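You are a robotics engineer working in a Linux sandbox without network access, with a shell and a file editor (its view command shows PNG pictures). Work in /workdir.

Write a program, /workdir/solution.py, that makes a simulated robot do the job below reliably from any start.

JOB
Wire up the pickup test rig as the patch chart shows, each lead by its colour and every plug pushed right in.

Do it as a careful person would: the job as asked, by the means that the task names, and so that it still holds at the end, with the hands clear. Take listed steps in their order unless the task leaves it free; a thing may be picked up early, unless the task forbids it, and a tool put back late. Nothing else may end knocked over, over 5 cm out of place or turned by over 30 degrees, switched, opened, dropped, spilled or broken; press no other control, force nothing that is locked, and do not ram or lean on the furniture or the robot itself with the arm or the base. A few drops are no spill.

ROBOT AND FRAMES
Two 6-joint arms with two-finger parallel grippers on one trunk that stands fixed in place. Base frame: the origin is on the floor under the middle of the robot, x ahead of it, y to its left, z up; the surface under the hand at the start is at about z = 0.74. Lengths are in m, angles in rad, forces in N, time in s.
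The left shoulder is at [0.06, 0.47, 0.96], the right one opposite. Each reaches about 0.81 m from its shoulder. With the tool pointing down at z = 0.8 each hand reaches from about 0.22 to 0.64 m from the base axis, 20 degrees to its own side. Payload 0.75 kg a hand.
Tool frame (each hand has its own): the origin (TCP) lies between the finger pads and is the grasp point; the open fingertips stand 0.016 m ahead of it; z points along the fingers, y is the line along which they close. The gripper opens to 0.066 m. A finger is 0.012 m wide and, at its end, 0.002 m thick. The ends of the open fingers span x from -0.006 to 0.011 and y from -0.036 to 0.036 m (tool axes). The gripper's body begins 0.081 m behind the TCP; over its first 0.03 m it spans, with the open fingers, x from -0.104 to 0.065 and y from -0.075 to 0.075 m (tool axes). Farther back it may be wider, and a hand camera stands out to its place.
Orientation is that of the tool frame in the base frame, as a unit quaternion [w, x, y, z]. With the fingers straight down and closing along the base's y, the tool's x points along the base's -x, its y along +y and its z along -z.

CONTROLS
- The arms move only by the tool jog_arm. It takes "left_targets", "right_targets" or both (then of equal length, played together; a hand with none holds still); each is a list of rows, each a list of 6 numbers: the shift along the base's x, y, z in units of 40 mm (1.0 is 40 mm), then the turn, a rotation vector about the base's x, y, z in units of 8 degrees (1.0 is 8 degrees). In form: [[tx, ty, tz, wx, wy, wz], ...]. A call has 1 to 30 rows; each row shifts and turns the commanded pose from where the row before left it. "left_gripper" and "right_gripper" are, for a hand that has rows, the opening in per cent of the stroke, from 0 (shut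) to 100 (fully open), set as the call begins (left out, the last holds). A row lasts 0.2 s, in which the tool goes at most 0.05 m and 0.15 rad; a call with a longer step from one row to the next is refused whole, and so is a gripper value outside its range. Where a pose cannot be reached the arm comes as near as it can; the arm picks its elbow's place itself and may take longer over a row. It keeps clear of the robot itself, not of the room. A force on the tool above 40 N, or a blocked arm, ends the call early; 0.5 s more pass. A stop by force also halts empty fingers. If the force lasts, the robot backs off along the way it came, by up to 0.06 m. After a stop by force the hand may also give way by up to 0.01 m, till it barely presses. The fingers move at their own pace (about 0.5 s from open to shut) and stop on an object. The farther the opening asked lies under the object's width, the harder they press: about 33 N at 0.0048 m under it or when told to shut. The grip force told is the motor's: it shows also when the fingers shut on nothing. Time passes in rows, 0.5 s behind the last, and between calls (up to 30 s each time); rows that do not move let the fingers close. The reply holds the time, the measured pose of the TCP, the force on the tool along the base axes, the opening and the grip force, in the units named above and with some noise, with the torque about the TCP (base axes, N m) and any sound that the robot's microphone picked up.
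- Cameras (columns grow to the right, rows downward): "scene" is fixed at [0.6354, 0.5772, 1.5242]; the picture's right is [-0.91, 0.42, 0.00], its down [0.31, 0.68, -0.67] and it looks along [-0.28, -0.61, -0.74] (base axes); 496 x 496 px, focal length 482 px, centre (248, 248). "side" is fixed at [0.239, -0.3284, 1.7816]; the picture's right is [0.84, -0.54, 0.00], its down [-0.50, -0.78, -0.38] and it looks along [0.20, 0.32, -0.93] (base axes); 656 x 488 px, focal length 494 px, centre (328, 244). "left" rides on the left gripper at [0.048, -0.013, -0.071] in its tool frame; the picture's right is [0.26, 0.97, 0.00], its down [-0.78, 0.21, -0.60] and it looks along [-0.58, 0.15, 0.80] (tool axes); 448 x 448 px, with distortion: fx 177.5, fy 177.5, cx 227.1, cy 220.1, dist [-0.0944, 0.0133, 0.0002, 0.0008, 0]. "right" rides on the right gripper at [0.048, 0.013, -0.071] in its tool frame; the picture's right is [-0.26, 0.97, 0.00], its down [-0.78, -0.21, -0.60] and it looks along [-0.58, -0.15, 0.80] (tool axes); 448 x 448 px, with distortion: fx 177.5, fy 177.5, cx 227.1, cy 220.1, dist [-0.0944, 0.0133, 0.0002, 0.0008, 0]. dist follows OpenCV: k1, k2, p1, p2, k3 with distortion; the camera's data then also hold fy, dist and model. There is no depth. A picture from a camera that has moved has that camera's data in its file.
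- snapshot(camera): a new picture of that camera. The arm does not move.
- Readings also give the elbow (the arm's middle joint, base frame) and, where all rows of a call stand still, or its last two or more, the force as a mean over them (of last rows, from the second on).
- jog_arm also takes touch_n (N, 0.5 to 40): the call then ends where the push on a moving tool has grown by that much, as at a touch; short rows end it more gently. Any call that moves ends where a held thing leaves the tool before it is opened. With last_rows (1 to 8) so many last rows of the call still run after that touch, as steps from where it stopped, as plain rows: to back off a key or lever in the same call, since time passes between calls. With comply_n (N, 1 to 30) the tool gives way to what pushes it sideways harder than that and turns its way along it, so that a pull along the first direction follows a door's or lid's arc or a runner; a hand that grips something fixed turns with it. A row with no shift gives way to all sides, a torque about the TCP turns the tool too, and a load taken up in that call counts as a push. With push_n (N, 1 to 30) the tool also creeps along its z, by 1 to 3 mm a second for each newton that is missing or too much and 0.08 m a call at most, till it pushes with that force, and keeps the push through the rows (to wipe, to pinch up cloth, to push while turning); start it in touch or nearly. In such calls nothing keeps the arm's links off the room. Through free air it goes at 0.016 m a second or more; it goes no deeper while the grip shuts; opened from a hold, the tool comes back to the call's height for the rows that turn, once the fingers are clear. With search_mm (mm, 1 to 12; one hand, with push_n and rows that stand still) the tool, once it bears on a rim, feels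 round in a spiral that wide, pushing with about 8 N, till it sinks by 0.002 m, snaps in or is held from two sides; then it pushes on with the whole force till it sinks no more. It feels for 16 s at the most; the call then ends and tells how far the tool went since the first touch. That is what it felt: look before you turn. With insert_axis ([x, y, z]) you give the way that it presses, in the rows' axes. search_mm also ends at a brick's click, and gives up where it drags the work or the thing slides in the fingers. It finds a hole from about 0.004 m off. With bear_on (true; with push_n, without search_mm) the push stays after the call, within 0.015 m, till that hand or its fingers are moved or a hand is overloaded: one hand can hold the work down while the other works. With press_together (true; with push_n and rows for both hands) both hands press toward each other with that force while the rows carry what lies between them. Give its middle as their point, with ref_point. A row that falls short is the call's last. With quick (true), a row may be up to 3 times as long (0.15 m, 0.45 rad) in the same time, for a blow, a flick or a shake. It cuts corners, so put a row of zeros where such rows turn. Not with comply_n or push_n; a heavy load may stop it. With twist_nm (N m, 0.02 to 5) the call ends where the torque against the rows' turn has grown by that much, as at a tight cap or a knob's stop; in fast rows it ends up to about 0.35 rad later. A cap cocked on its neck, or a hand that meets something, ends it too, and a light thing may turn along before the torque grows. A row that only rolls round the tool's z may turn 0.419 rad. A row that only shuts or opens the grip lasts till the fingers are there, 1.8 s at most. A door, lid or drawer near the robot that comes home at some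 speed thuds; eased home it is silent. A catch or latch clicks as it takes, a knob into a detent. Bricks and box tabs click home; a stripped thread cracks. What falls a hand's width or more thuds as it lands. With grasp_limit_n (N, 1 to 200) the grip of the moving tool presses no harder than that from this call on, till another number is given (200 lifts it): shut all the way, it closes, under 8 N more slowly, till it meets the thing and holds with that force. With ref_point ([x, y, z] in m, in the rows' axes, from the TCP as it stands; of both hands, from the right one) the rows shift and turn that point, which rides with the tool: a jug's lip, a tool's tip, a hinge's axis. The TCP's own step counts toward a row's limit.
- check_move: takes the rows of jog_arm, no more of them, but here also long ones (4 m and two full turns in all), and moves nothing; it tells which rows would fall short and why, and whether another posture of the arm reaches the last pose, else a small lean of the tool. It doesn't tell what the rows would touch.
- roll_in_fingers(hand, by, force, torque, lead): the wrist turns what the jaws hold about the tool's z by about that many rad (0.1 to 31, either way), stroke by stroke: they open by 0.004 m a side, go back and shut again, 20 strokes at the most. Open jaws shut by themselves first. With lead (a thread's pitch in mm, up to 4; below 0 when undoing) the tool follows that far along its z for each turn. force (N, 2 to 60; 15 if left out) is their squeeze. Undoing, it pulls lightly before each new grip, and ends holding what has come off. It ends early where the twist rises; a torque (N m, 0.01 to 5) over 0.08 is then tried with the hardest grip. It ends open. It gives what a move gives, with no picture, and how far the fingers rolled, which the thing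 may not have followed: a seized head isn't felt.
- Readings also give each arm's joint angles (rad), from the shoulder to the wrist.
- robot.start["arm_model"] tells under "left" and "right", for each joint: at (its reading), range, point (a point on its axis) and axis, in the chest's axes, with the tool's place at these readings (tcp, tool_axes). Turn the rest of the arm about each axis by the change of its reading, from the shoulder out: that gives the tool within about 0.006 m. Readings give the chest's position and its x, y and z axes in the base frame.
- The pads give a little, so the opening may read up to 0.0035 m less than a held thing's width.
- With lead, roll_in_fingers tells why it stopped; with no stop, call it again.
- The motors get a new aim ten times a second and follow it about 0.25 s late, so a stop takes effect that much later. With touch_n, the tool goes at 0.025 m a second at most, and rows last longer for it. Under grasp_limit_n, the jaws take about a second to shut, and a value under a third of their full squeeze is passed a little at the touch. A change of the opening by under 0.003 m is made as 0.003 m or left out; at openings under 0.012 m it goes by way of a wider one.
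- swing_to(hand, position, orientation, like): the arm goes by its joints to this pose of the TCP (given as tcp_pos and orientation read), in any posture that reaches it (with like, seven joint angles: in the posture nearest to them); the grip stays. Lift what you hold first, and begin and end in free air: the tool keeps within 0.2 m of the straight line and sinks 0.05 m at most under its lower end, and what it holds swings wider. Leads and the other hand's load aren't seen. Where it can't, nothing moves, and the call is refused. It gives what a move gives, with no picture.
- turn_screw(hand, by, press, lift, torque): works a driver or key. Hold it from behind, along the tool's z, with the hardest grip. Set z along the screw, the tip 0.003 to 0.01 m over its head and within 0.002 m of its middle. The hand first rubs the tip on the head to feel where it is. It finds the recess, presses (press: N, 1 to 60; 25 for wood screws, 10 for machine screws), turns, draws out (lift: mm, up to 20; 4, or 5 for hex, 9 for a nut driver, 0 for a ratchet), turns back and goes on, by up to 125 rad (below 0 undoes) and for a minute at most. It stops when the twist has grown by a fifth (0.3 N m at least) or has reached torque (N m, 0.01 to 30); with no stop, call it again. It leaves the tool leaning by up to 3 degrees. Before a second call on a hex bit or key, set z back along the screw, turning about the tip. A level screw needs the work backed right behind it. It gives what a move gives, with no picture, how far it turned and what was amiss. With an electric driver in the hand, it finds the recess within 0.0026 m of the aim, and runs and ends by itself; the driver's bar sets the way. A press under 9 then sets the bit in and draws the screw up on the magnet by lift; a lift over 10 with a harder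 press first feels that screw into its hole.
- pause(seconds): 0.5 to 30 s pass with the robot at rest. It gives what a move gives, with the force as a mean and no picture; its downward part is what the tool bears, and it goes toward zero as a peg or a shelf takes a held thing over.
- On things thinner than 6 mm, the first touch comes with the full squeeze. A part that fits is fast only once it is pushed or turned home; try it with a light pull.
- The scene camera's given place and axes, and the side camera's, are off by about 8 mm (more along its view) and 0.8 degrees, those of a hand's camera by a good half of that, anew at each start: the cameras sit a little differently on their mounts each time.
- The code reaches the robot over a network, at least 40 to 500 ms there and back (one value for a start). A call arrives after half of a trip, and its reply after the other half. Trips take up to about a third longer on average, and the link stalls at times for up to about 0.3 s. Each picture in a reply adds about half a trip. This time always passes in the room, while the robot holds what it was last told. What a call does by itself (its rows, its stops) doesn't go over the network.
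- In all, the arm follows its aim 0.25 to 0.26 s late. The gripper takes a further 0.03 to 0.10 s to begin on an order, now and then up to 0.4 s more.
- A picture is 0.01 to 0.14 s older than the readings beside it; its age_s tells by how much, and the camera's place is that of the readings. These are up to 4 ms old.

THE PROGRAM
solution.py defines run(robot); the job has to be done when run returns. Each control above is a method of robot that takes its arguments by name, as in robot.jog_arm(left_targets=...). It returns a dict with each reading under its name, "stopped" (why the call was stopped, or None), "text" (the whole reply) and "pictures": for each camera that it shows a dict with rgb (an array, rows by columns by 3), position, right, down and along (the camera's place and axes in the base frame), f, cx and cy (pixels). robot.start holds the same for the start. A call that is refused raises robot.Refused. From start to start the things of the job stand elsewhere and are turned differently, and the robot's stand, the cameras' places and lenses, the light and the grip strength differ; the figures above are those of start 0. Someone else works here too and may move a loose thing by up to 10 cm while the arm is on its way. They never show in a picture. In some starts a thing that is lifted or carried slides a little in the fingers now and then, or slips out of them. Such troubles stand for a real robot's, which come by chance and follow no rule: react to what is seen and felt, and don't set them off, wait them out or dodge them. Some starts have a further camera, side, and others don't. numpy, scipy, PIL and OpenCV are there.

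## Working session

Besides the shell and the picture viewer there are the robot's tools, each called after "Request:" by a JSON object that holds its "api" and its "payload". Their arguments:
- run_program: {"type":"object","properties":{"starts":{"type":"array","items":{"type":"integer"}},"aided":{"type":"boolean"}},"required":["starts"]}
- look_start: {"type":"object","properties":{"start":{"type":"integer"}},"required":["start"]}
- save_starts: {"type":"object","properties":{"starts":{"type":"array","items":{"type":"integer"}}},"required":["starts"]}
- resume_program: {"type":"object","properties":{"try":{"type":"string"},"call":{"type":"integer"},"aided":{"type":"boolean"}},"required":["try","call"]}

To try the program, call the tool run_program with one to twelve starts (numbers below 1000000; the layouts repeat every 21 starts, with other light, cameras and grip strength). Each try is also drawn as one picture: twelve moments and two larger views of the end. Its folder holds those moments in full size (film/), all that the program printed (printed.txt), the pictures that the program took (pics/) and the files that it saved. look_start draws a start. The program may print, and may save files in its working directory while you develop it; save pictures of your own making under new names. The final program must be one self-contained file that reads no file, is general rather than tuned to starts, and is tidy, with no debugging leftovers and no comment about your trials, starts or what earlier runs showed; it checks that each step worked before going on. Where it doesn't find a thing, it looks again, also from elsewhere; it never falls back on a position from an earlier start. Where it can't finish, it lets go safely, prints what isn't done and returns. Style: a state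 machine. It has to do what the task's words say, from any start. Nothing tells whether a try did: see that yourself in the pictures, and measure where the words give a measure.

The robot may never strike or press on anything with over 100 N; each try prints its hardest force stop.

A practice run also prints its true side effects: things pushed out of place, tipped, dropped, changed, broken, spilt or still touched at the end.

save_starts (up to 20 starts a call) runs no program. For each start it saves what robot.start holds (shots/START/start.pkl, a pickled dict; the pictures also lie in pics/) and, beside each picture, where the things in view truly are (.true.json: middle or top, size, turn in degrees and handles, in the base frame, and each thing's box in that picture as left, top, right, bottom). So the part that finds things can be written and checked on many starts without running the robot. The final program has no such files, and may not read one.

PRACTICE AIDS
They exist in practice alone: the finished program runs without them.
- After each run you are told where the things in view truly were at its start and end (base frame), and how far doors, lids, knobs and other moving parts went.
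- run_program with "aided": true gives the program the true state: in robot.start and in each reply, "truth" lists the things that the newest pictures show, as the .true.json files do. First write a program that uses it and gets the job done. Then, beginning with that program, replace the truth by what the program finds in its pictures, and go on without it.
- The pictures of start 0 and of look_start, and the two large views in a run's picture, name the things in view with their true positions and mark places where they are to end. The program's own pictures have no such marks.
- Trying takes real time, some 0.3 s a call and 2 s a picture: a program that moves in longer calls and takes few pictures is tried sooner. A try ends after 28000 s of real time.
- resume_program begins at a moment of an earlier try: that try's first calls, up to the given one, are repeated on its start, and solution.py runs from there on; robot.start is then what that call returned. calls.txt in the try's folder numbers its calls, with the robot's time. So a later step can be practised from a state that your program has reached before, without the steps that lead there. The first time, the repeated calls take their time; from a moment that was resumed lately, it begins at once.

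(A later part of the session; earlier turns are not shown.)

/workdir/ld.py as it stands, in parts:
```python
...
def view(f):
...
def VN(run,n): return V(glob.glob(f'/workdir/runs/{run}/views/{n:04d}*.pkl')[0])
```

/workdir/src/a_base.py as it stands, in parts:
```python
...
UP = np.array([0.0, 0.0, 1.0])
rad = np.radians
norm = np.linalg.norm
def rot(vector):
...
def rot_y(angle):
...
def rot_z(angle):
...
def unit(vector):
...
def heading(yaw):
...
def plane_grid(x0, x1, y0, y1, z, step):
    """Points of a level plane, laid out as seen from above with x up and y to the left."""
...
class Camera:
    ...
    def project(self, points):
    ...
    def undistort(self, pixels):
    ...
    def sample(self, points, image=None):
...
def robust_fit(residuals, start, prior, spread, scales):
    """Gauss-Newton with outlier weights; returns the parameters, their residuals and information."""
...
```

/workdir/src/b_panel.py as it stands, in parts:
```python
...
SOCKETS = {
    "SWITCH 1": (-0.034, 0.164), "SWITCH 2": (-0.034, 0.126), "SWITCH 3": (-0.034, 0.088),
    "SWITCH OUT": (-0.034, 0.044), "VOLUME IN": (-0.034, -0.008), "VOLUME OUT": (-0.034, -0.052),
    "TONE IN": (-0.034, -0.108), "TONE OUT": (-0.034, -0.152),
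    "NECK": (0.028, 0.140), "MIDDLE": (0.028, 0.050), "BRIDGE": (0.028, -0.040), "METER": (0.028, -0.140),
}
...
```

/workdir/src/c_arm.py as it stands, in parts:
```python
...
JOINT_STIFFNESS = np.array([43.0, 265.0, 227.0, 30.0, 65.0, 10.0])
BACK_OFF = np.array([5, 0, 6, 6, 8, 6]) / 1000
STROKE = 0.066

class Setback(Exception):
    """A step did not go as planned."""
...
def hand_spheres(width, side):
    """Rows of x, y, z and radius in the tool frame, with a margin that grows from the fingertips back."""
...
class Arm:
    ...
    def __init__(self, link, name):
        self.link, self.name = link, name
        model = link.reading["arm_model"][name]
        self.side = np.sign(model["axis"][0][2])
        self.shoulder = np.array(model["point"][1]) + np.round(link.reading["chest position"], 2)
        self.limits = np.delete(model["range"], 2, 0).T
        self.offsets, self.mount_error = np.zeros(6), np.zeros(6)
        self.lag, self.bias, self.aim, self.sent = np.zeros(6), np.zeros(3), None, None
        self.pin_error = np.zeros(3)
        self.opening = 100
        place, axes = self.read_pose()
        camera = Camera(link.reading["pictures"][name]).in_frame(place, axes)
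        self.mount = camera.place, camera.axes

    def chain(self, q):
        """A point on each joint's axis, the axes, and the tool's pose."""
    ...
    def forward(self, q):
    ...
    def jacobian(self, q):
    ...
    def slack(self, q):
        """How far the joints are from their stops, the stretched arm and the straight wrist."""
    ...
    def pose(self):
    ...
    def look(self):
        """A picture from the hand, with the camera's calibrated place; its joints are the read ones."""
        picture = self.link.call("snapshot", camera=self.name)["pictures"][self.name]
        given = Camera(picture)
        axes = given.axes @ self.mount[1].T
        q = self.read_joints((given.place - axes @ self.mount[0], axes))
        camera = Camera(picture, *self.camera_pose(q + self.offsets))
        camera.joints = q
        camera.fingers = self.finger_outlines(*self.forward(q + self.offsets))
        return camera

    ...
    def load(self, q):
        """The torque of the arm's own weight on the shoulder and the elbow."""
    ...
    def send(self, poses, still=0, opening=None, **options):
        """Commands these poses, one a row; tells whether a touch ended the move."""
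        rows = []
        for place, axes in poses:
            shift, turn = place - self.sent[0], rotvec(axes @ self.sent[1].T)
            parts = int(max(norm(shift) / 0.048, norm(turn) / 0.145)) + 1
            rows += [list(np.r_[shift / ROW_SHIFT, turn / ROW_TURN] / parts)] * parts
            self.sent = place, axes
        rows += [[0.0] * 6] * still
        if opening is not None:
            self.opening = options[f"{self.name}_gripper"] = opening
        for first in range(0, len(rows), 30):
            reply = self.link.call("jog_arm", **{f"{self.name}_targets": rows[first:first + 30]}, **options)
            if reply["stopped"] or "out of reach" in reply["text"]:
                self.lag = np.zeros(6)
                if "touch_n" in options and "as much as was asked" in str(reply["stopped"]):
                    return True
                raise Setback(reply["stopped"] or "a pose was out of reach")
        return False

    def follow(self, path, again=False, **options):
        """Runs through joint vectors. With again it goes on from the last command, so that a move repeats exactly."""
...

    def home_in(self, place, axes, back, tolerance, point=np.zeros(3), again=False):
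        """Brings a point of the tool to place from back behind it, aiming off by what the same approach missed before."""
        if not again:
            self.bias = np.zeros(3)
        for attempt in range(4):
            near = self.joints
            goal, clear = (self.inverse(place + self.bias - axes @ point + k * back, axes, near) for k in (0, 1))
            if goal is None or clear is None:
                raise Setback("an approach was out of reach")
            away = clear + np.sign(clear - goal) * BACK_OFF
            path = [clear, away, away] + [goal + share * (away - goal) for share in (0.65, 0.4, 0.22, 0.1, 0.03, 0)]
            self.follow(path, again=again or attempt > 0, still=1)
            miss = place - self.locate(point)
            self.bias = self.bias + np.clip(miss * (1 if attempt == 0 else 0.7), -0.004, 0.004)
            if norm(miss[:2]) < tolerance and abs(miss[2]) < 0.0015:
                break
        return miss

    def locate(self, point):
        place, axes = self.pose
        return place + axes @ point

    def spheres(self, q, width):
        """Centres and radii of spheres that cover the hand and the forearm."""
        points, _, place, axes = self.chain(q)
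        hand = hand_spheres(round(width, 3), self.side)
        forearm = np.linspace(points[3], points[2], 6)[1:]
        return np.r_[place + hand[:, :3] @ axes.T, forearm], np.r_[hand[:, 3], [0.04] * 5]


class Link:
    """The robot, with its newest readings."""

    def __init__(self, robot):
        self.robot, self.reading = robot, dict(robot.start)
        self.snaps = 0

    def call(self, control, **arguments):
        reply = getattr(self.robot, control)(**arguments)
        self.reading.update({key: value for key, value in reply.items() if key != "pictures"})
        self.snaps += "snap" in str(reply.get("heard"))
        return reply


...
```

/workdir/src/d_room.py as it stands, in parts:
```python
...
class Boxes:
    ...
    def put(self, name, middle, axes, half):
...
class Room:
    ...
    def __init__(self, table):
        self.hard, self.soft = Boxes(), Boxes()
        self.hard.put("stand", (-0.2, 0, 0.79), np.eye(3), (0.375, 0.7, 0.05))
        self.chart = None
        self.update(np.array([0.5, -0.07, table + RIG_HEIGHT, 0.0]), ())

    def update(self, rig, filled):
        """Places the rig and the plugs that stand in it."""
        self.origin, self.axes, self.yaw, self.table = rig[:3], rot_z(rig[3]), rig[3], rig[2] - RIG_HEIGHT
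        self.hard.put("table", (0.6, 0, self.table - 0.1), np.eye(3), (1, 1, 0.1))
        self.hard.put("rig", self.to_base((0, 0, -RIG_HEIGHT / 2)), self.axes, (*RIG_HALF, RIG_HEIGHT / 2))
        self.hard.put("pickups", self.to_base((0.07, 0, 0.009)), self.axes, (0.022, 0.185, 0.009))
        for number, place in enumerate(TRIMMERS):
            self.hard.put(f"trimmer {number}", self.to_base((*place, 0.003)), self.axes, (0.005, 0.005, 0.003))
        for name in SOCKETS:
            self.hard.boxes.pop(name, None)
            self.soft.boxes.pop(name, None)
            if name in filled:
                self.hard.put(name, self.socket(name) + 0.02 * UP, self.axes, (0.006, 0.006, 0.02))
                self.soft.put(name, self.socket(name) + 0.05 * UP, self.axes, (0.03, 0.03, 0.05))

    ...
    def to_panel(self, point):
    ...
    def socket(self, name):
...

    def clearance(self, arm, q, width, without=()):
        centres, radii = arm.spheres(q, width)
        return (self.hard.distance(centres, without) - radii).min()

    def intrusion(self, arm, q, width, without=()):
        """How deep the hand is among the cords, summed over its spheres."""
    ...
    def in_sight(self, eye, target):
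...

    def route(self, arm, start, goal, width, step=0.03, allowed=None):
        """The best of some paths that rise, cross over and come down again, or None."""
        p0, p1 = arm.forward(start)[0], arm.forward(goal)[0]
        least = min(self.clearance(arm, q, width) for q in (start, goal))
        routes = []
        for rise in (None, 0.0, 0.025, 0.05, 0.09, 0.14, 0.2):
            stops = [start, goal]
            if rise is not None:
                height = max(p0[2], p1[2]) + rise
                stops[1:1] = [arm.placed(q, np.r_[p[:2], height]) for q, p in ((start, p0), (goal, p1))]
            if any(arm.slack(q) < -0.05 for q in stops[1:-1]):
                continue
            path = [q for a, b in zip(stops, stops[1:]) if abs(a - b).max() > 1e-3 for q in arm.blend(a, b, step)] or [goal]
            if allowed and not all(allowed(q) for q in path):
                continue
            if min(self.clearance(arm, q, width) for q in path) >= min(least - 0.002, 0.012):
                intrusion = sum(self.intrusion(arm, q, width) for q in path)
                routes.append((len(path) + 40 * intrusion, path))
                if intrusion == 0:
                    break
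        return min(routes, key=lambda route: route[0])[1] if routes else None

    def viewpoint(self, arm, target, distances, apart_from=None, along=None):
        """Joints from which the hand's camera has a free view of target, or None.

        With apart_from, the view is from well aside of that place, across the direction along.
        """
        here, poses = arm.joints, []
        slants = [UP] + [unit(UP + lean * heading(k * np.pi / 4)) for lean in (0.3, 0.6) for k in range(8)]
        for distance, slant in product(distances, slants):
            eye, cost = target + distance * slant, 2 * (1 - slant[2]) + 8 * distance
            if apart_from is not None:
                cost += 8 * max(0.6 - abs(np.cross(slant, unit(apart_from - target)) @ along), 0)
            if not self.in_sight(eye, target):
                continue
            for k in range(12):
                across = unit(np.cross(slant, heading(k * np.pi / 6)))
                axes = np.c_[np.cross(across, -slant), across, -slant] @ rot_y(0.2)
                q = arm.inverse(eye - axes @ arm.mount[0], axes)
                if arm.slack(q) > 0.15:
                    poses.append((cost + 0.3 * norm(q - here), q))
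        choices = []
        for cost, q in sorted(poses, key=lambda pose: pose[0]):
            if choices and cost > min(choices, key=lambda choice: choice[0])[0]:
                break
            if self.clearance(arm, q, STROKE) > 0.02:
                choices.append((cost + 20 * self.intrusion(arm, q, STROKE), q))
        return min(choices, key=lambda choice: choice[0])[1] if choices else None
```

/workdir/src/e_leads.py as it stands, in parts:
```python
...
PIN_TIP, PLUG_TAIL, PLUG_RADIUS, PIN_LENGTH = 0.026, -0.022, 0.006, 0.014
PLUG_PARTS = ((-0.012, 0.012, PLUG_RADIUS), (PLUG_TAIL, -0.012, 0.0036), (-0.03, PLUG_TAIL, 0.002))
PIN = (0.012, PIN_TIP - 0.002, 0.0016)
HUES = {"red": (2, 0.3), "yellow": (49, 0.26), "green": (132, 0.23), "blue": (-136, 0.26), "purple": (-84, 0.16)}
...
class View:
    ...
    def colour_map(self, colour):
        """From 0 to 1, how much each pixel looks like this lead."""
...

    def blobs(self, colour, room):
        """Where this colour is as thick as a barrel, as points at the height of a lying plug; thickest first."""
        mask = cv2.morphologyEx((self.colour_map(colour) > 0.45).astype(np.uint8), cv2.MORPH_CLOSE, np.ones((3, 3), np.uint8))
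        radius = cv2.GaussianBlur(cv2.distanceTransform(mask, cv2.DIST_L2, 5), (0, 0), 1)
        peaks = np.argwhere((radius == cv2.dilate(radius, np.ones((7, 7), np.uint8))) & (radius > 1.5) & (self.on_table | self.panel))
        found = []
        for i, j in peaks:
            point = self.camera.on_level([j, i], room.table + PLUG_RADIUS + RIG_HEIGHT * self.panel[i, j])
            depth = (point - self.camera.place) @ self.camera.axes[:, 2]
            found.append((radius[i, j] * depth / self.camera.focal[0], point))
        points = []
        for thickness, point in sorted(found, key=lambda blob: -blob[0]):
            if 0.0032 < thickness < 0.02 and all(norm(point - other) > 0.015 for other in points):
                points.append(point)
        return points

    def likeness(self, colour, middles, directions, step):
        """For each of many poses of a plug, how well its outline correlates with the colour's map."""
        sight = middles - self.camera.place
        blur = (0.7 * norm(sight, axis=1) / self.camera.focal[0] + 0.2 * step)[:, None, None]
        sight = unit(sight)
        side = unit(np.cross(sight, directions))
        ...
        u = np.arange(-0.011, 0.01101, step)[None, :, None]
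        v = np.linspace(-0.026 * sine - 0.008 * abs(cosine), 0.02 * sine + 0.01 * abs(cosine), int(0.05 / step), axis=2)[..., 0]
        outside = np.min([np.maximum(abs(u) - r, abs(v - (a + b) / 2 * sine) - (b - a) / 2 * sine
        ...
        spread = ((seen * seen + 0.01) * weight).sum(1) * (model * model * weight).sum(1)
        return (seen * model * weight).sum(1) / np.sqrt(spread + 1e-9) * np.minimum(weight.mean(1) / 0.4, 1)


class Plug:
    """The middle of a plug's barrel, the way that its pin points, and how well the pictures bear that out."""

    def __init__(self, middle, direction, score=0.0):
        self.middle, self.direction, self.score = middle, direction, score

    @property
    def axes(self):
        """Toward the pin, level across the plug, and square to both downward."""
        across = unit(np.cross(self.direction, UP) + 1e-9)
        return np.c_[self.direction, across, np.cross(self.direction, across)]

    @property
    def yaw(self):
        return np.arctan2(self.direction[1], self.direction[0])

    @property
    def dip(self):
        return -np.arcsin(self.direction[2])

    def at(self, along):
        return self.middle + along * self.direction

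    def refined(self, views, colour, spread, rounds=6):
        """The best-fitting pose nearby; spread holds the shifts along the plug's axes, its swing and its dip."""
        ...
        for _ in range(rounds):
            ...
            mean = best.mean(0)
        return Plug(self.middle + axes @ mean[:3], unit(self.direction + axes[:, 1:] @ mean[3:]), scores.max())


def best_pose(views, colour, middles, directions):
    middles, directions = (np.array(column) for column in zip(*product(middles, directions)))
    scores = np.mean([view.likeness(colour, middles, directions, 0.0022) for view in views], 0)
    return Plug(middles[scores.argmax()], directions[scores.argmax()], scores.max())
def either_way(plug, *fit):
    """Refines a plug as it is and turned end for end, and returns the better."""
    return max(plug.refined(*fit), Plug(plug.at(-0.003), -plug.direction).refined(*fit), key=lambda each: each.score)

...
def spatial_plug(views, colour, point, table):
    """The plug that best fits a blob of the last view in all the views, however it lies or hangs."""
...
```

View /workdir/v/a.png

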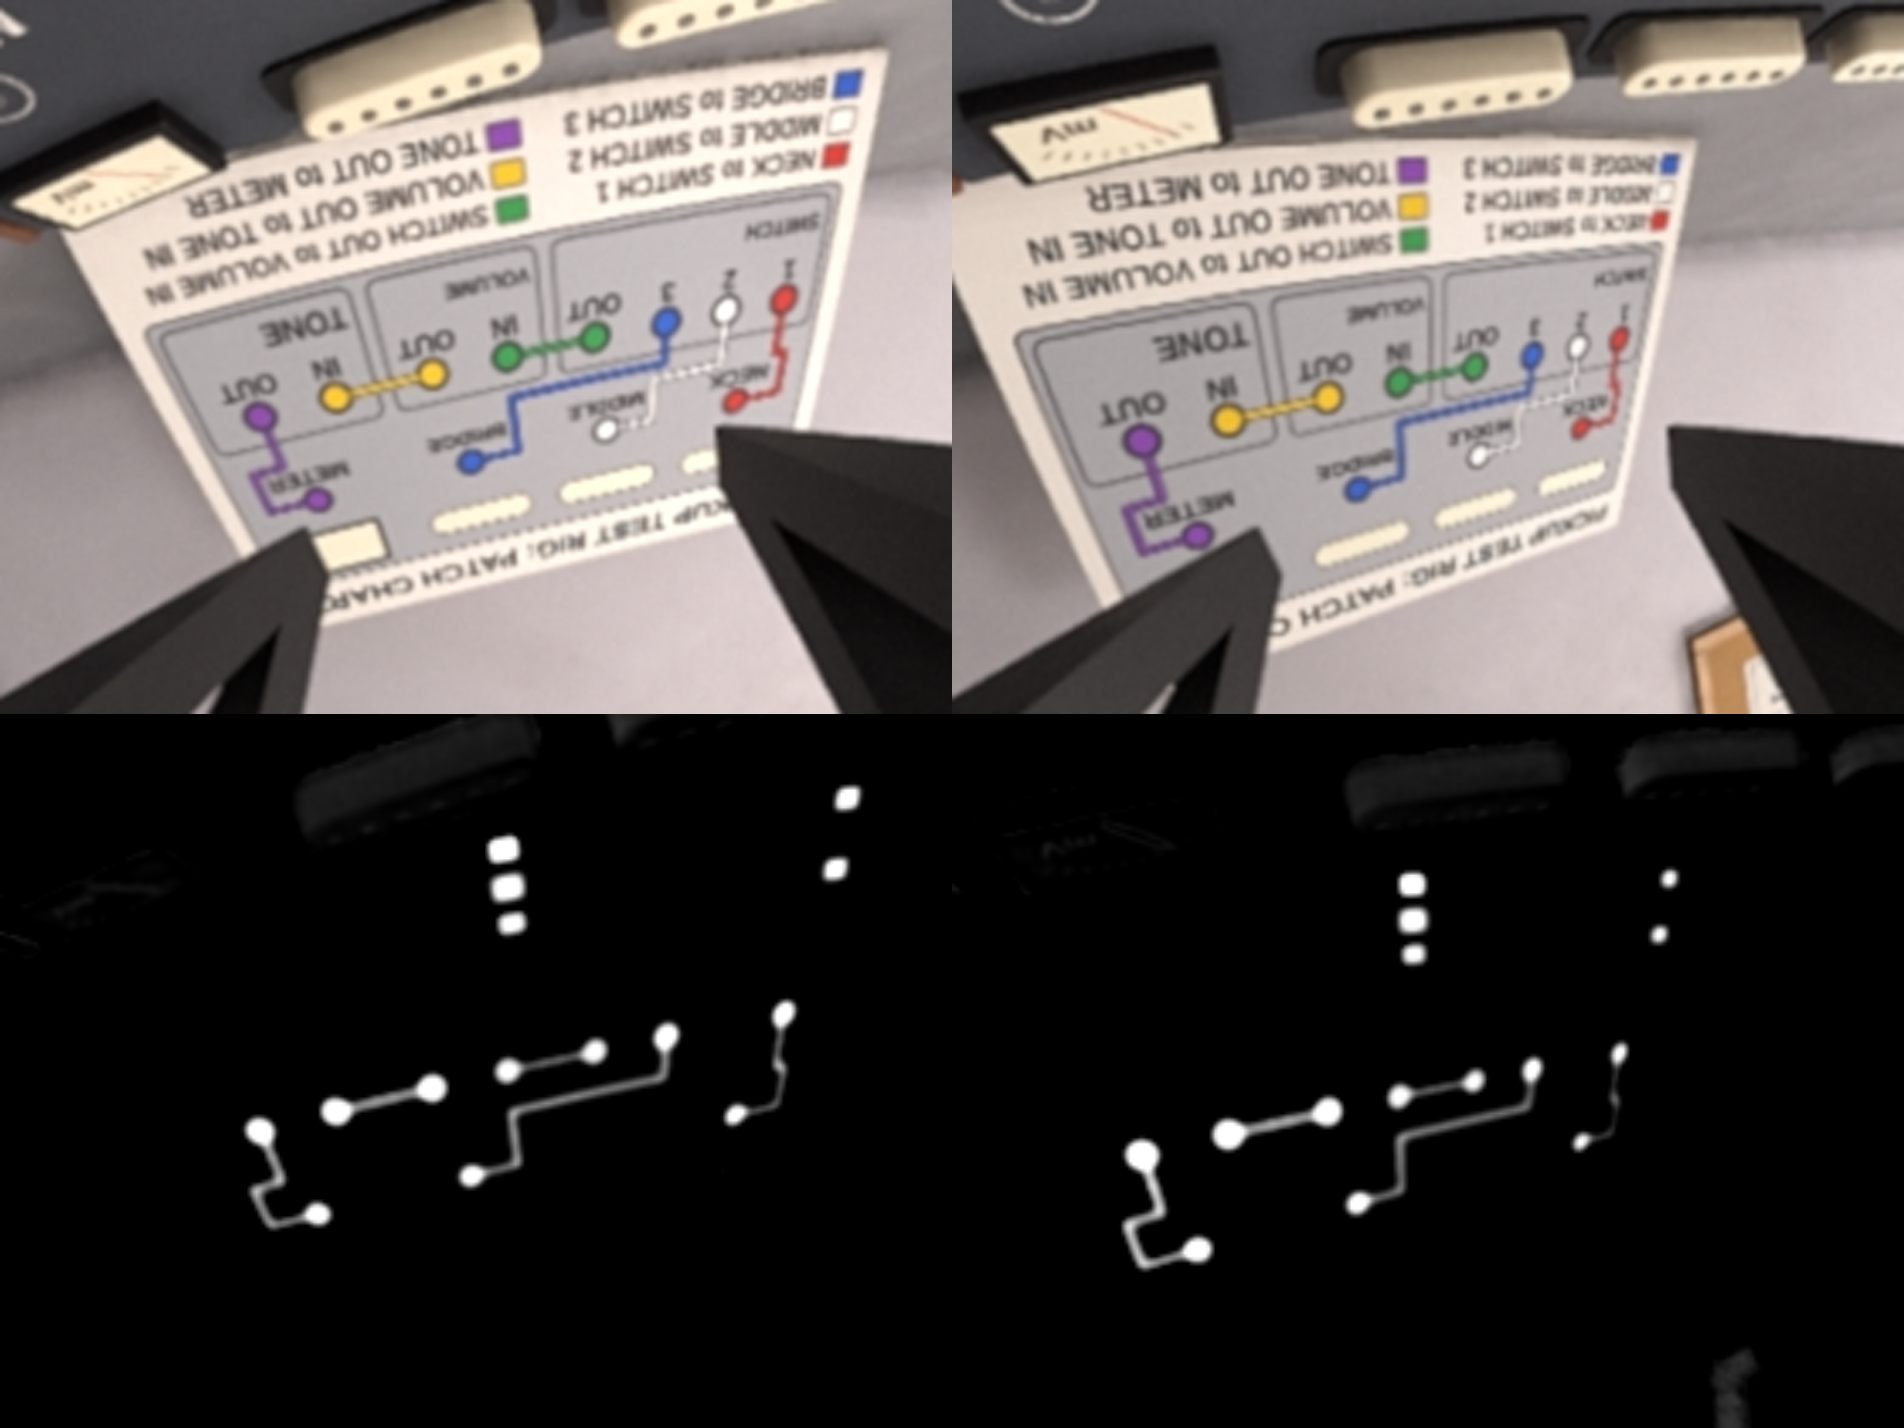

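```bash
cd /workdir && cat > t11.py <<'E'
from ld import *
P={'SWITCH 1':((783,299),(1620,338)),'SWITCH 3':((667,322),(1533,356)),'SWITCH OUT':((594,337),(1474,367)),'VOLUME IN':((508,357),(1400,382)),'VOLUME OUT':((432,374),(1327,398)),'TONE IN':((336,397),(1228,421)),'TONE OUT':((260,417),(1141,441)),'NECK':((735,401),(1581,428)),'BRIDGE':((471,462),(1357,489)),'METER':((318,499),(1198,535)),'c1':((887,50),(1696,141))}
C=[VN('021_start0',n).camera for n in (37,39)]
px=lambda p,k:(np.array(p)-(952*k,0)+.5)/3.4-.5+(80,40)
X={n:least_squares(lambda x:np.concatenate([C[k].project(x)-px(p[k],k) for k in (0,1)]),[.7,0,.85]).x for n,p in P.items()}
for n in X:print(n,X[n])
N=[n for n in X if n in SOCKETS];L=np.array([(*SOCKETS[n],0) for n in N]);Y=np.array([X[n] for n in N])
f=lambda x:((x[6]*L@rot(x[3:6]).T+x[:3])-Y).ravel()
r=least_squares(f,[.7,0,.85,0,-1,0,1]);x=r.x;print(x,abs(r.fun).max(),rot(x[3:6]),np.degrees(np.arccos(rot(x[3:6])[2,2])))
R=rot(x[3:6])
def onb(p,k):
    c=C[k];d=c.undistort(px(p,k))@c.axes.T;return (c.place+d*((x[:3]-c.place)@R[:,2])/(d@R[:,2])-x[:3])@R
for p,k in (((887,50),0),((1617,523),1),((62,232),0),((330,625),0),((243,553),0)):print(onb(p,k))
import json
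for s in range(21):
    for f in glob.glob(f'shots/{s}/**/*scene*.true.json',recursive=True):
        d=json.load(open(f));d=d if isinstance(d,list) else d.get('things',d)
        if s==0:print([t.get('name') for t in d])
E
python3 t11.py
```

```text
SWITCH 1 [0.7482 0.1103 0.852 ]
SWITCH 3 [0.7488 0.0348 0.8521]
SWITCH OUT [ 0.7473 -0.0116  0.8518]
VOLUME IN [ 0.743  -0.0653  0.8523]
VOLUME OUT [ 0.7449 -0.1112  0.8517]
TONE IN [ 0.7426 -0.1693  0.8517]
TONE OUT [ 0.7412 -0.2158  0.8516]
NECK [0.7825 0.0863 0.9081]
BRIDGE [ 0.777  -0.1001  0.908 ]
METER [ 0.7718 -0.2038  0.9076]
c1 [0.6906 0.1528 0.7462]
[ 0.7629 -0.0582  0.8825 -0.0135 -1.0486 -0.0262  1.0358] 0.002099004283579897 [[ 0.4985  0.0281 -0.8664]
 [-0.0152  0.9996  0.0237]
 [ 0.8667  0.0014  0.4987]] 60.08272256059074
[-0.1568  0.2087 -0.    ]
[ 0.1366  0.206  -0.    ]
[-0.1505 -0.2102  0.    ]
[ 0.1443 -0.1777 -0.    ]
[ 0.0568 -0.2097 -0.    ]
['red patch lead', 'red plug', 'red plug', 'white patch lead', 'white plug', 'white plug', 'blue patch lead', 'blue plug', 'blue plug', 'green patch lead', 'green plug', 'green plug', 'yellow patch lead', 'yellow plug', 'yellow plug', 'purple patch lead']
```

```bash
cd /workdir && cp -r src src_v1 && python3 - <<'E'
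p='src/c_arm.py';s=open(p).read()
a=s.index('    def home_in(self');b=s.index('    def locate(self')
s=s[:a]+s[b:]
s=s.replace("BACK_OFF = np.array([5, 0, 6, 6, 8, 6]) / 1000\n","")
s=s.replace("self.lag, self.bias, self.aim, self.sent = np.zeros(6), np.zeros(3), None, None\n        self.pin_error = np.zeros(3)\n        self.opening = 100\n","self.lag, self.aim, self.sent = np.zeros(6), None, None\n        self.pin_error = np.zeros(3)\n")
s=s.replace('self.opening = options[f"{self.name}_gripper"] = opening','options[f"{self.name}_gripper"] = opening')
s=s.replace("        camera.joints = q\n","        camera.arm, camera.joints = self, q\n")
s=s.replace('''    def spheres(self, q, width):
        """Centres and radii of spheres that cover the hand and the forearm."""
        points, _, place, axes = self.chain(q)
        hand = hand_spheres(round(width, 3), self.side)
''','''    def spheres(self, q, width, cargo=()):
        """Centres and radii of spheres that cover the hand, the forearm and the cargo, given in the tool frame."""
        points, _, place, axes = self.chain(q)
        hand = np.vstack([hand_spheres(round(width, 3), self.side), *cargo])
''')
s=s.replace('''class Link:''','''class Approach:
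    """A straight way in for a point of the tool, starting back behind its goal.

    The hand swivels a little about that point on the way, so that no joint sticks. The way then repeats
    closely, and each pass aims off by what the one before it missed.
    """

    def __init__(self, arm, axes, point, back):
        self.arm, self.axes, self.point, self.back = arm, axes, point, back
        self.bias, self.miss, self.passes = np.zeros(3), np.zeros(3), 0
        inverse = np.linalg.pinv(arm.jacobian(arm.joints))
        swivels = [twist * UP + 0.045 * heading(k * np.pi / 6) for twist in (-0.09, -0.05, 0.05, 0.09) for k in range(12)]
        rates = abs(np.array([np.r_[back - np.cross(swivel, axes @ point), swivel] for swivel in swivels]) @ inverse.T)
        self.swivel = swivels[np.argmax(np.minimum(rates.min(1), 0.025) - 0.02 * rates.max(1))]

    def glide(self, goal, shares):
        """Passes through these shares of the way, 1 being its start and 0 the goal; returns how far off it ends."""
        arm, path = self.arm, [self.arm.joints]
        for share in shares:
            axes = rot(share * self.swivel) @ self.axes
            path.append(arm.inverse(goal + self.bias + share * self.back - axes @ self.point, axes, path[-1]))
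            if path[-1] is None:
                raise Setback("an approach was out of reach")
        arm.follow(path[1:], again=self.passes > 0, still=1)
        return goal + shares[-1] * self.back - arm.locate(self.point)

    def line_up(self, goal, share, good):
        """Repeats the way as far as share, till good accepts the miss."""
        for _ in range(5):
            self.bias += np.clip(self.miss * (0.9 if self.passes == 1 else 0.7), -0.005, 0.005)
            self.miss = self.glide(goal, [1, *np.linspace(1, share, 5)])
            self.passes += 1
            if good(self.miss):
                break
        return self.miss


class Link:''')
open(p,'w').write(s)

p='src/d_room.py';s=open(p).read()
s=s.replace("        self.chart = None\n","")
s=s.replace('''    def clearance(self, arm, q, width, without=()):
        centres, radii = arm.spheres(q, width)''','''    def clearance(self, arm, q, width, without=(), cargo=()):
        centres, radii = arm.spheres(q, width, cargo)''')
s=s.replace("def route(self, arm, start, goal, width, step=0.03, allowed=None):","def route(self, arm, start, goal, width, step, cargo=(), allowed=None):")
s=s.replace("least = min(self.clearance(arm, q, width) for q in (start, goal))","least = min(self.clearance(arm, q, width, (), cargo) for q in (start, goal))")
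s=s.replace("if min(self.clearance(arm, q, width) for q in path) >=","if min(self.clearance(arm, q, width, (), cargo) for q in path) >=")
s=s.replace("self.soft.put(name, self.socket(name) + 0.05 * UP, self.axes, (0.03, 0.03, 0.05))","self.soft.put(name, self.socket(name) + 0.06 * UP, self.axes, (0.03, 0.03, 0.06))")
a=s.index('    def viewpoint(self')
s=s[:a]+'''    def viewpoint(self, arm, target, distances, slant_cost=None, broad=None):
        """Joints from which the hand's camera has a free view of target, or None.

        slant_cost rates the direction from target to the camera; the picture's width is laid along broad.
        """
        here, poses = arm.joints, []
        slants = [UP] + [unit(UP + lean * heading(k * np.pi / 4)) for lean in (0.3, 0.6, 1.0) for k in range(8)]
        for distance, slant in product(distances, slants):
            eye = target + distance * slant
            cost = 8 * distance + (slant_cost(slant) if slant_cost else 2 * (1 - slant[2]))
            if not self.in_sight(eye, target):
                continue
            for k in range(12):
                across = unit(np.cross(slant, heading(k * np.pi / 6)))
                axes = np.c_[np.cross(across, -slant), across, -slant] @ rot_y(0.2)
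                q = arm.inverse(eye - axes @ arm.mount[0], axes)
                if arm.slack(q) > 0.15:
                    poses.append((cost + 0.25 * norm(q - here) + (0 if broad is None else 2 - 2 * abs(across @ broad)), q))
        best_cost, best = np.inf, None
        for cost, q in sorted(poses, key=lambda pose: pose[0]):
            if cost > best_cost:
                break
            if self.clearance(arm, q, STROKE) > 0.02 and norm(arm.forward(q)[0] - target) > 0.05:
                cost += 10 * self.intrusion(arm, q, STROKE)
                if cost < best_cost:
                    best_cost, best = cost, q
        return best
'''
open(p,'w').write(s)

p='src/e_leads.py';s=open(p).read()
s=s.replace("(PLUG_TAIL, -0.012, 0.0036), (-0.03, PLUG_TAIL, 0.002))","(-0.017, -0.012, 0.0036), (-0.023, -0.017, 0.003))")
s=s.replace("v = np.linspace(-0.026 * sine - 0.008 * abs(cosine)","v = np.linspace(-0.0225 * sine - 0.004 * abs(cosine)")
s=s.replace("int(0.05 / step)","int(0.046 / step)")
a=s.index('class Plug:');b=s.index('    @property\n    def yaw')
s=s[:a]+'''class Plug:
    """The middle of a plug's barrel, the way that its pin points, and how well the pictures bear that out.

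    Its axes point toward the pin, across it as the fingers are to close (level, unless given) and away from the hand.
    """

    def __init__(self, middle, direction, score=0.0, across=None):
        self.middle, self.direction, self.score = middle, direction, score
        away = unit(np.cross(direction, np.cross(direction, UP) + 1e-9 if across is None else across))
        self.axes = np.c_[direction, np.cross(away, direction), away]

    def rolled(self, angle):
        return Plug(self.middle, self.direction, self.score, self.axes @ (0, np.cos(angle), np.sin(angle)))

    def in_frame(self, origin, axes):
        return Plug((self.middle - origin) @ axes, self.direction @ axes, self.score, self.axes[:, 1] @ axes)

    def out_of_frame(self, origin, axes):
        return self.in_frame(-origin @ axes, axes.T)

'''+s[b:]
s=s.replace("        return Plug(self.middle + axes @ mean[:3], unit(self.direction + axes[:, 1:] @ mean[3:]), scores.max())","        return Plug(self.middle + axes @ mean[:3], unit(self.direction + axes[:, 1:] @ mean[3:]), scores.max(), axes[:, 1])")
s=s.replace('''    return max(plug.refined(*fit), Plug(plug.at(-0.003), -plug.direction).refined(*fit), key=lambda each: each.score)''','''    best = max(plug.refined(*fit), Plug(plug.at(-0.003), -plug.direction).refined(*fit), key=lambda each: each.score)
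    return Plug(best.middle, best.direction, best.score)''')
s=s.replace('''    def blobs(self, colour, room):''','''    def clutter(self, points):
        """How much of the leads' colours there is at these points, from 0 to 1."""
        return float(sum(self.camera.sample(points[None], self.colour_map(colour)) for colour in (*HUES, "white")).mean())

    def blobs(self, colour, room):''')
open(p,'w').write(s)

open('src/f_chart.py','w').write('''# ---------------------------------------------------------------- the chart
# It shows the panel a little enlarged on a leaning board, with a dot of the lead's colour on each socket.

CHART_SCALE, CHART_LEAN, CHART_MIDDLE_HEIGHT = 1.036, rad(60), 0.14
CHART_DOTS = CHART_SCALE * np.array([(*place, 0) for place in SOCKETS.values()])


def coloured_dots(view):
    """The colours and the pixels of the round coloured spots in a view."""
    colours, pixels = [], []
    for colour in HUES:
        image = cv2.GaussianBlur(view.colour_map(colour), (0, 0), 1.6)
        peaks = np.argwhere((image == cv2.dilate(image, np.ones((7, 7), np.uint8))) & (image > 0.4))
        colours += [colour] * len(peaks)
        pixels += list(peaks[:, ::-1])
    return colours, np.array(pixels, float).reshape(-1, 2)


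def read_wiring(view, table):
    """Each lead's two sockets and the chart's place and axes, or None where the view does not show them all."""
    camera = view.camera
    colours, pixels = coloured_dots(view)
    if len(pixels) < 2 * len(HUES):
        return None
    marks = np.ones(camera.rgb.shape[:2], np.uint8)
    marks[tuple(pixels.astype(int).T[::-1])] = 0
    nearness = np.exp(-(cv2.distanceTransform(marks, cv2.DIST_L2, 5) / 5) ** 2)
    places = plane_grid(0.55, 0.95, -0.45, 0.35, table + CHART_MIDDLE_HEIGHT, 0.006).reshape(-1, 1, 3)
    guesses = []
    for yaw in rad(np.arange(-40, 41, 4)):
        axes = rot_z(yaw) @ rot_y(-CHART_LEAN)
        scores = camera.sample(places + CHART_DOTS @ axes.T, nearness).sum(1)
        guesses.append((scores.max(), places[scores.argmax(), 0], axes))
    _, place, axes = max(guesses, key=lambda guess: guess[0])

    def offsets(change):
        dots = camera.project(place + change[:3] + CHART_DOTS @ (rot(change[3:]) @ axes).T)
        return dots[:, None] - pixels

    def nearest(change):
        every = offsets(change)
        return every[np.arange(len(every)), norm(every, axis=2).argmin(1)].ravel()

    change = robust_fit(nearest, np.zeros(6), np.zeros(6), [0.02] * 3 + [0.1] * 3, (4, 3, 2, 2, 1.5, 1.5))[0]
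    wiring = {}
    for name, distances in zip(SOCKETS, norm(offsets(change), axis=2)):
        wiring.setdefault(colours[distances.argmin()] if distances.min() < 3 else "white", []).append(name)
    if len(wiring) != len(HUES) + 1 or any(len(names) != 2 for names in wiring.values()):
        return None
    return wiring, place + change[:3], rot(change[3:]) @ axes


''')
E
cat > t11.py <<'E'
from ld import *
import time
for n in (37,39):
    v=VN('021_start0',n);t=time.time();print(read_wiring(v,.74),time.time()-t,coloured_dots(v)[0])
vs={n:VN('021_start0',n) for n in (41,43,46,48,50,52,54,59,101,103,105)}
room=vs[50].camera.extra['room']
for col,a,b in (('red',50,52),('red',54,52),('red',46,52),('red',48,52),('blue',50,52),('blue',46,48),('yellow',46,48),('white',41,43),('green',41,43),('purple',41,43)):
  for pt in vs[b].blobs(col,room)[:2]:
    p=spatial_plug([vs[a],vs[b]],col,pt,room.table);q=p.refined([vs[a],vs[b]],col,(.001,.001,.001,.03,.05),10)
    print(col,a,b,np.round(room.to_panel(q.middle)*1000,2),np.round(np.degrees([q.yaw,q.dip,p.dip]),2),round(q.score,3),round(abs(np.cross(unit(vs[a].camera.place-q.middle),unit(vs[b].camera.place-q.middle))@q.direction),2))
E
python3 t11.py
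```

```text
({'red': ['SWITCH 1', 'NECK'], 'white': ['SWITCH 2', 'MIDDLE'], 'blue': ['SWITCH 3', 'BRIDGE'], 'green': ['SWITCH OUT', 'VOLUME IN'], 'yellow': ['VOLUME OUT', 'TONE IN'], 'purple': ['TONE OUT', 'METER']}, array([ 0.7631, -0.0584,  0.8829]), array([[ 0.4964,  0.0321, -0.8675],
       [-0.0174,  0.9995,  0.027 ],
       [ 0.8679,  0.0017,  0.4967]])) 0.13060498237609863 ['red', 'red', 'red', 'yellow', 'yellow', 'yellow', 'green', 'green', 'green', 'blue', 'blue', 'blue', 'purple', 'purple', 'purple', 'purple', 'purple', 'purple', 'purple', 'purple']
({'red': ['SWITCH 1', 'NECK'], 'white': ['SWITCH 2', 'MIDDLE'], 'blue': ['SWITCH 3', 'BRIDGE'], 'green': ['SWITCH OUT', 'VOLUME IN'], 'yellow': ['VOLUME OUT', 'TONE IN'], 'purple': ['TONE OUT', 'METER']}, array([ 0.7639, -0.0578,  0.8816]), array([[ 0.5054,  0.0278, -0.8624],
       [-0.011 ,  0.9996,  0.0257],
       [ 0.8628, -0.0035,  0.5055]])) 0.14895367622375488 ['red', 'red', 'red', 'yellow', 'yellow', 'yellow', 'yellow', 'yellow', 'yellow', 'green', 'green', 'green', 'blue', 'blue', 'blue', 'purple', 'purple', 'purple', 'purple', 'purple', 'purple']
red 50 52 [-149.29  272.83  -35.48] [-114.3    -3.05   -2.45] 0.953 0.65
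red 50 52 [-116.29  250.47  -35.66] [-114.57   -2.83   -3.14] 0.951 0.65
red 54 52 [-149.4   272.72  -35.51] [-114.03   -1.09   -1.51] 0.957 0.56
red 54 52 [-116.62  249.93  -35.58] [-115.03   -2.42   -1.93] 0.899 0.49
red 46 52 [-149.4   273.    -35.31] [-114.13   -1.78   -2.21] 0.955 0.65
red 46 52 [-116.4   250.62  -35.53] [-114.15   -1.44   -1.12] 0.955 0.68
red 48 52 [-154.37  273.43  -28.54] [-80.24  41.07  41.78] 0.475 0.58
red 48 52 [-121.5   253.4   -29.64] [-118.07   -5.29    5.13] 0.478 0.74
blue 50 52 [-65.8  279.55 -35.83] [-99.49  -1.87  -1.42] 0.958 0.6
blue 50 52 [-28.21 266.4  -35.77] [-99.98  -2.15  -2.04] 0.955 0.54
yellow 46 48 [117.85 247.68 -34.92] [-81.16  -0.14   1.39] 0.932 0.34
yellow 46 48 [157.68 246.53 -35.18] [-80.14   0.55   1.87] 0.933 0.29
white 41 43 [-107.28 -269.73  -32.31] [98.34  3.14  2.93] 0.928 0.39
white 41 43 [-147.28 -267.7   -33.1 ] [100.06   4.67   4.67] 0.926 0.35
green 41 43 [  -1.93 -301.04  -36.24] [98.47 -6.74 -6.87] 0.956 0.46
green 41 43 [ -41.84 -299.82  -36.06] [97.53 -6.96 -5.3 ] 0.956 0.45
purple 41 43 [  80.07 -309.8   -38.85] [113.98  -8.31  -7.05] 0.953 0.39
purple 41 43 [  79.4  -310.35  -36.79] [115.54  -3.63   5.07] 0.939 0.4
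```

```bash
cd /workdir && python3 - <<'E'
p='src/e_leads.py';s=open(p).read()
s=s.replace('''

class Plug:''','''
    def edges(self, colour, plug):
        """Rays to the two straight edges of a plug's barrel, and on which side of it each one is."""
        camera, sight = self.camera, plug.middle - self.camera.place
        side, pixel = unit(np.cross(plug.direction, sight)), norm(sight) / camera.focal[0]
        signs, along = (a.ravel() for a in np.meshgrid((-1, 1), np.linspace(-0.0095, 0.0095, 14)))
        if colour == "white":
            signal = self.rgb.mean(-1)
        else:
            signal = self.rgb @ np.cos(rad(HUES[colour][0] - np.array([0, 120, 240])))
        steps = np.linspace(-3, 3, 25) * pixel
        radii = np.full(len(signs), PLUG_RADIUS)
        for _ in range(3):
            points = plug.at(along[:, None, None]) + (signs[:, None] * (radii[:, None] + steps))[..., None] * side
            profile = map_coordinates(signal, camera.project(points).T[::-1], order=1).T
            fall = np.maximum(-np.gradient(profile, axis=1), 0)
            weights = fall ** 3 * np.exp(-(steps / (2.5 * pixel)) ** 2) + 1e-9
            radii = radii + (weights * steps).sum(1) / weights.sum(1)
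        strength = fall.max(1)
        good = (strength > 0.35 * np.median(strength)) & (abs(radii - PLUG_RADIUS) < 0.0008 + pixel)
        return unit(plug.at(along[:, None]) + (signs * radii)[:, None] * side - camera.place)[good], signs[good]


class Plug:''',1).replace("np.minimum(weight.mean(1) / 0.4, 1)\n\n    def edges","np.minimum(weight.mean(1) / 0.4, 1)\n\n    def edges")
s=s.replace('''

def best_pose(''','''
    def sharpened(self, views, colour):
        """The same plug with its axis fitted to the edges of its barrel."""
        edges = [(view.camera.place, *view.edges(colour, self)) for view in views]

        def changed(x):
            across = self.axes[:, 1:]
            return Plug(self.middle + across @ x[:2], unit(self.direction + across @ x[2:4]), self.score, self.axes[:, 1])

        def residuals(x):
            plug = changed(x)
            return np.concatenate([unit(np.cross(plug.direction, rays)) @ (eye - plug.middle) - signs * (PLUG_RADIUS + swell)
                                   for (eye, rays, signs), swell in zip(edges, x[4:])])

        zero = np.zeros(4 + len(views))
        spread = [0.001, 0.001, 0.08, 0.08] + [0.0005] * len(views)
        return changed(robust_fit(residuals, zero, zero, spread, (5e-4, 3e-4, 2e-4, 2e-4))[0])


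def best_pose(''',1)
open(p,'w').write(s)
E
cat > t11.py <<'E'
from ld import *
import time
vs={n:VN('021_start0',n) for n in (41,43,46,48,50,52,54,59,101,103,105)}
room=vs[50].camera.extra['room']
for col,a,b in (('red',50,52),('red',54,52),('red',46,52),('blue',50,52),('yellow',46,48),('white',41,43),('green',41,43),('purple',41,43),('red',101,103),('red',103,105),('red',101,105)):
  for pt in vs[b].blobs(col,room)[:2 if a<100 else 1]:
    p=spatial_plug([vs[a],vs[b]],col,pt,room.table);q=p.sharpened([vs[a],vs[b]],col);r=q.sharpened([vs[a],vs[b]],col)
    print(col,a,b,np.round(room.to_panel(q.middle)*1000,2),np.round(np.degrees([q.yaw,p.dip,q.dip,r.dip]),2),round(q.score,3),[len(vs[k].edges(col,q)[1]) for k in (a,b)],[round(norm(vs[k].camera.place-q.middle),2) for k in (a,b)])
E
python3 t11.py
```

```text
red 50 52 [-149.48  273.02  -35.32] [-113.77   -2.45   -0.05    0.09] 0.952 [28, 28] [np.float64(0.19), np.float64(0.15)]
red 50 52 [-116.37  250.64  -35.47] [-113.71   -3.14    0.03    0.23] 0.951 [28, 28] [np.float64(0.19), np.float64(0.17)]
red 54 52 [-149.57  272.66  -35.53] [-113.77   -1.51    0.02    0.15] 0.956 [28, 28] [np.float64(0.14), np.float64(0.15)]
red 54 52 [-116.56  249.83  -35.78] [-113.79   -1.93   -0.02    0.2 ] 0.898 [28, 28] [np.float64(0.14), np.float64(0.17)]
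red 46 52 [-149.66  273.18  -34.94] [-113.84   -2.21   -0.11   -0.08] 0.955 [28, 28] [np.float64(0.25), np.float64(0.15)]
red 46 52 [-116.6   250.71  -35.23] [-113.57   -1.12    0.26    0.35] 0.955 [28, 28] [np.float64(0.25), np.float64(0.17)]
blue 50 52 [-65.89 279.57 -35.47] [-99.02  -1.42  -0.66  -0.56] 0.958 [28, 28] [np.float64(0.2), np.float64(0.2)]
blue 50 52 [-28.26 266.44 -35.33] [-99.07  -2.04  -0.37  -0.12] 0.955 [28, 28] [np.float64(0.21), np.float64(0.24)]
yellow 46 48 [117.9  247.51 -34.58] [-80.53   1.39   3.28   3.73] 0.931 [28, 28] [np.float64(0.3), np.float64(0.25)]
yellow 46 48 [157.63 246.92 -34.44] [-79.23   1.87   3.15   3.91] 0.932 [28, 28] [np.float64(0.32), np.float64(0.26)]
white 41 43 [-107.36 -269.75  -32.48] [98.58  2.93  2.1   1.41] 0.928 [28, 28] [np.float64(0.28), np.float64(0.24)]
white 41 43 [-147.84 -267.7   -34.17] [99.96  4.67  4.42  2.57] 0.926 [14, 28] [np.float64(0.31), np.float64(0.26)]
green 41 43 [  -2.07 -301.22  -35.45] [98.49 -6.87 -2.38 -0.56] 0.956 [28, 28] [np.float64(0.23), np.float64(0.24)]
green 41 43 [ -41.99 -299.77  -35.27] [98.33 -5.3  -3.3  -2.54] 0.955 [28, 28] [np.float64(0.24), np.float64(0.24)]
purple 41 43 [  80.19 -309.72  -38.64] [113.29  -7.05  -8.59 -10.07] 0.952 [28, 9] [np.float64(0.23), np.float64(0.27)]
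purple 41 43 [  80.03 -310.61  -34.64] [113.2    5.07   5.56   3.81] 0.873 [28, 15] [np.float64(0.22), np.float64(0.27)]
red 101 103 [-109.34   63.6   -19.1 ] [-147.7    50.12   53.83   54.54] 0.946 [28, 28] [np.float64(0.19), np.float64(0.17)]
red 103 105 [-109.28   63.57  -18.68] [-148.42   56.23   56.14   56.06] 0.922 [28, 28] [np.float64(0.17), np.float64(0.14)]
red 101 105 [-110.65   63.76  -16.83] [-148.6    54.45   54.14   54.57] 0.92 [28, 28] [np.float64(0.18), np.float64(0.13)]
```

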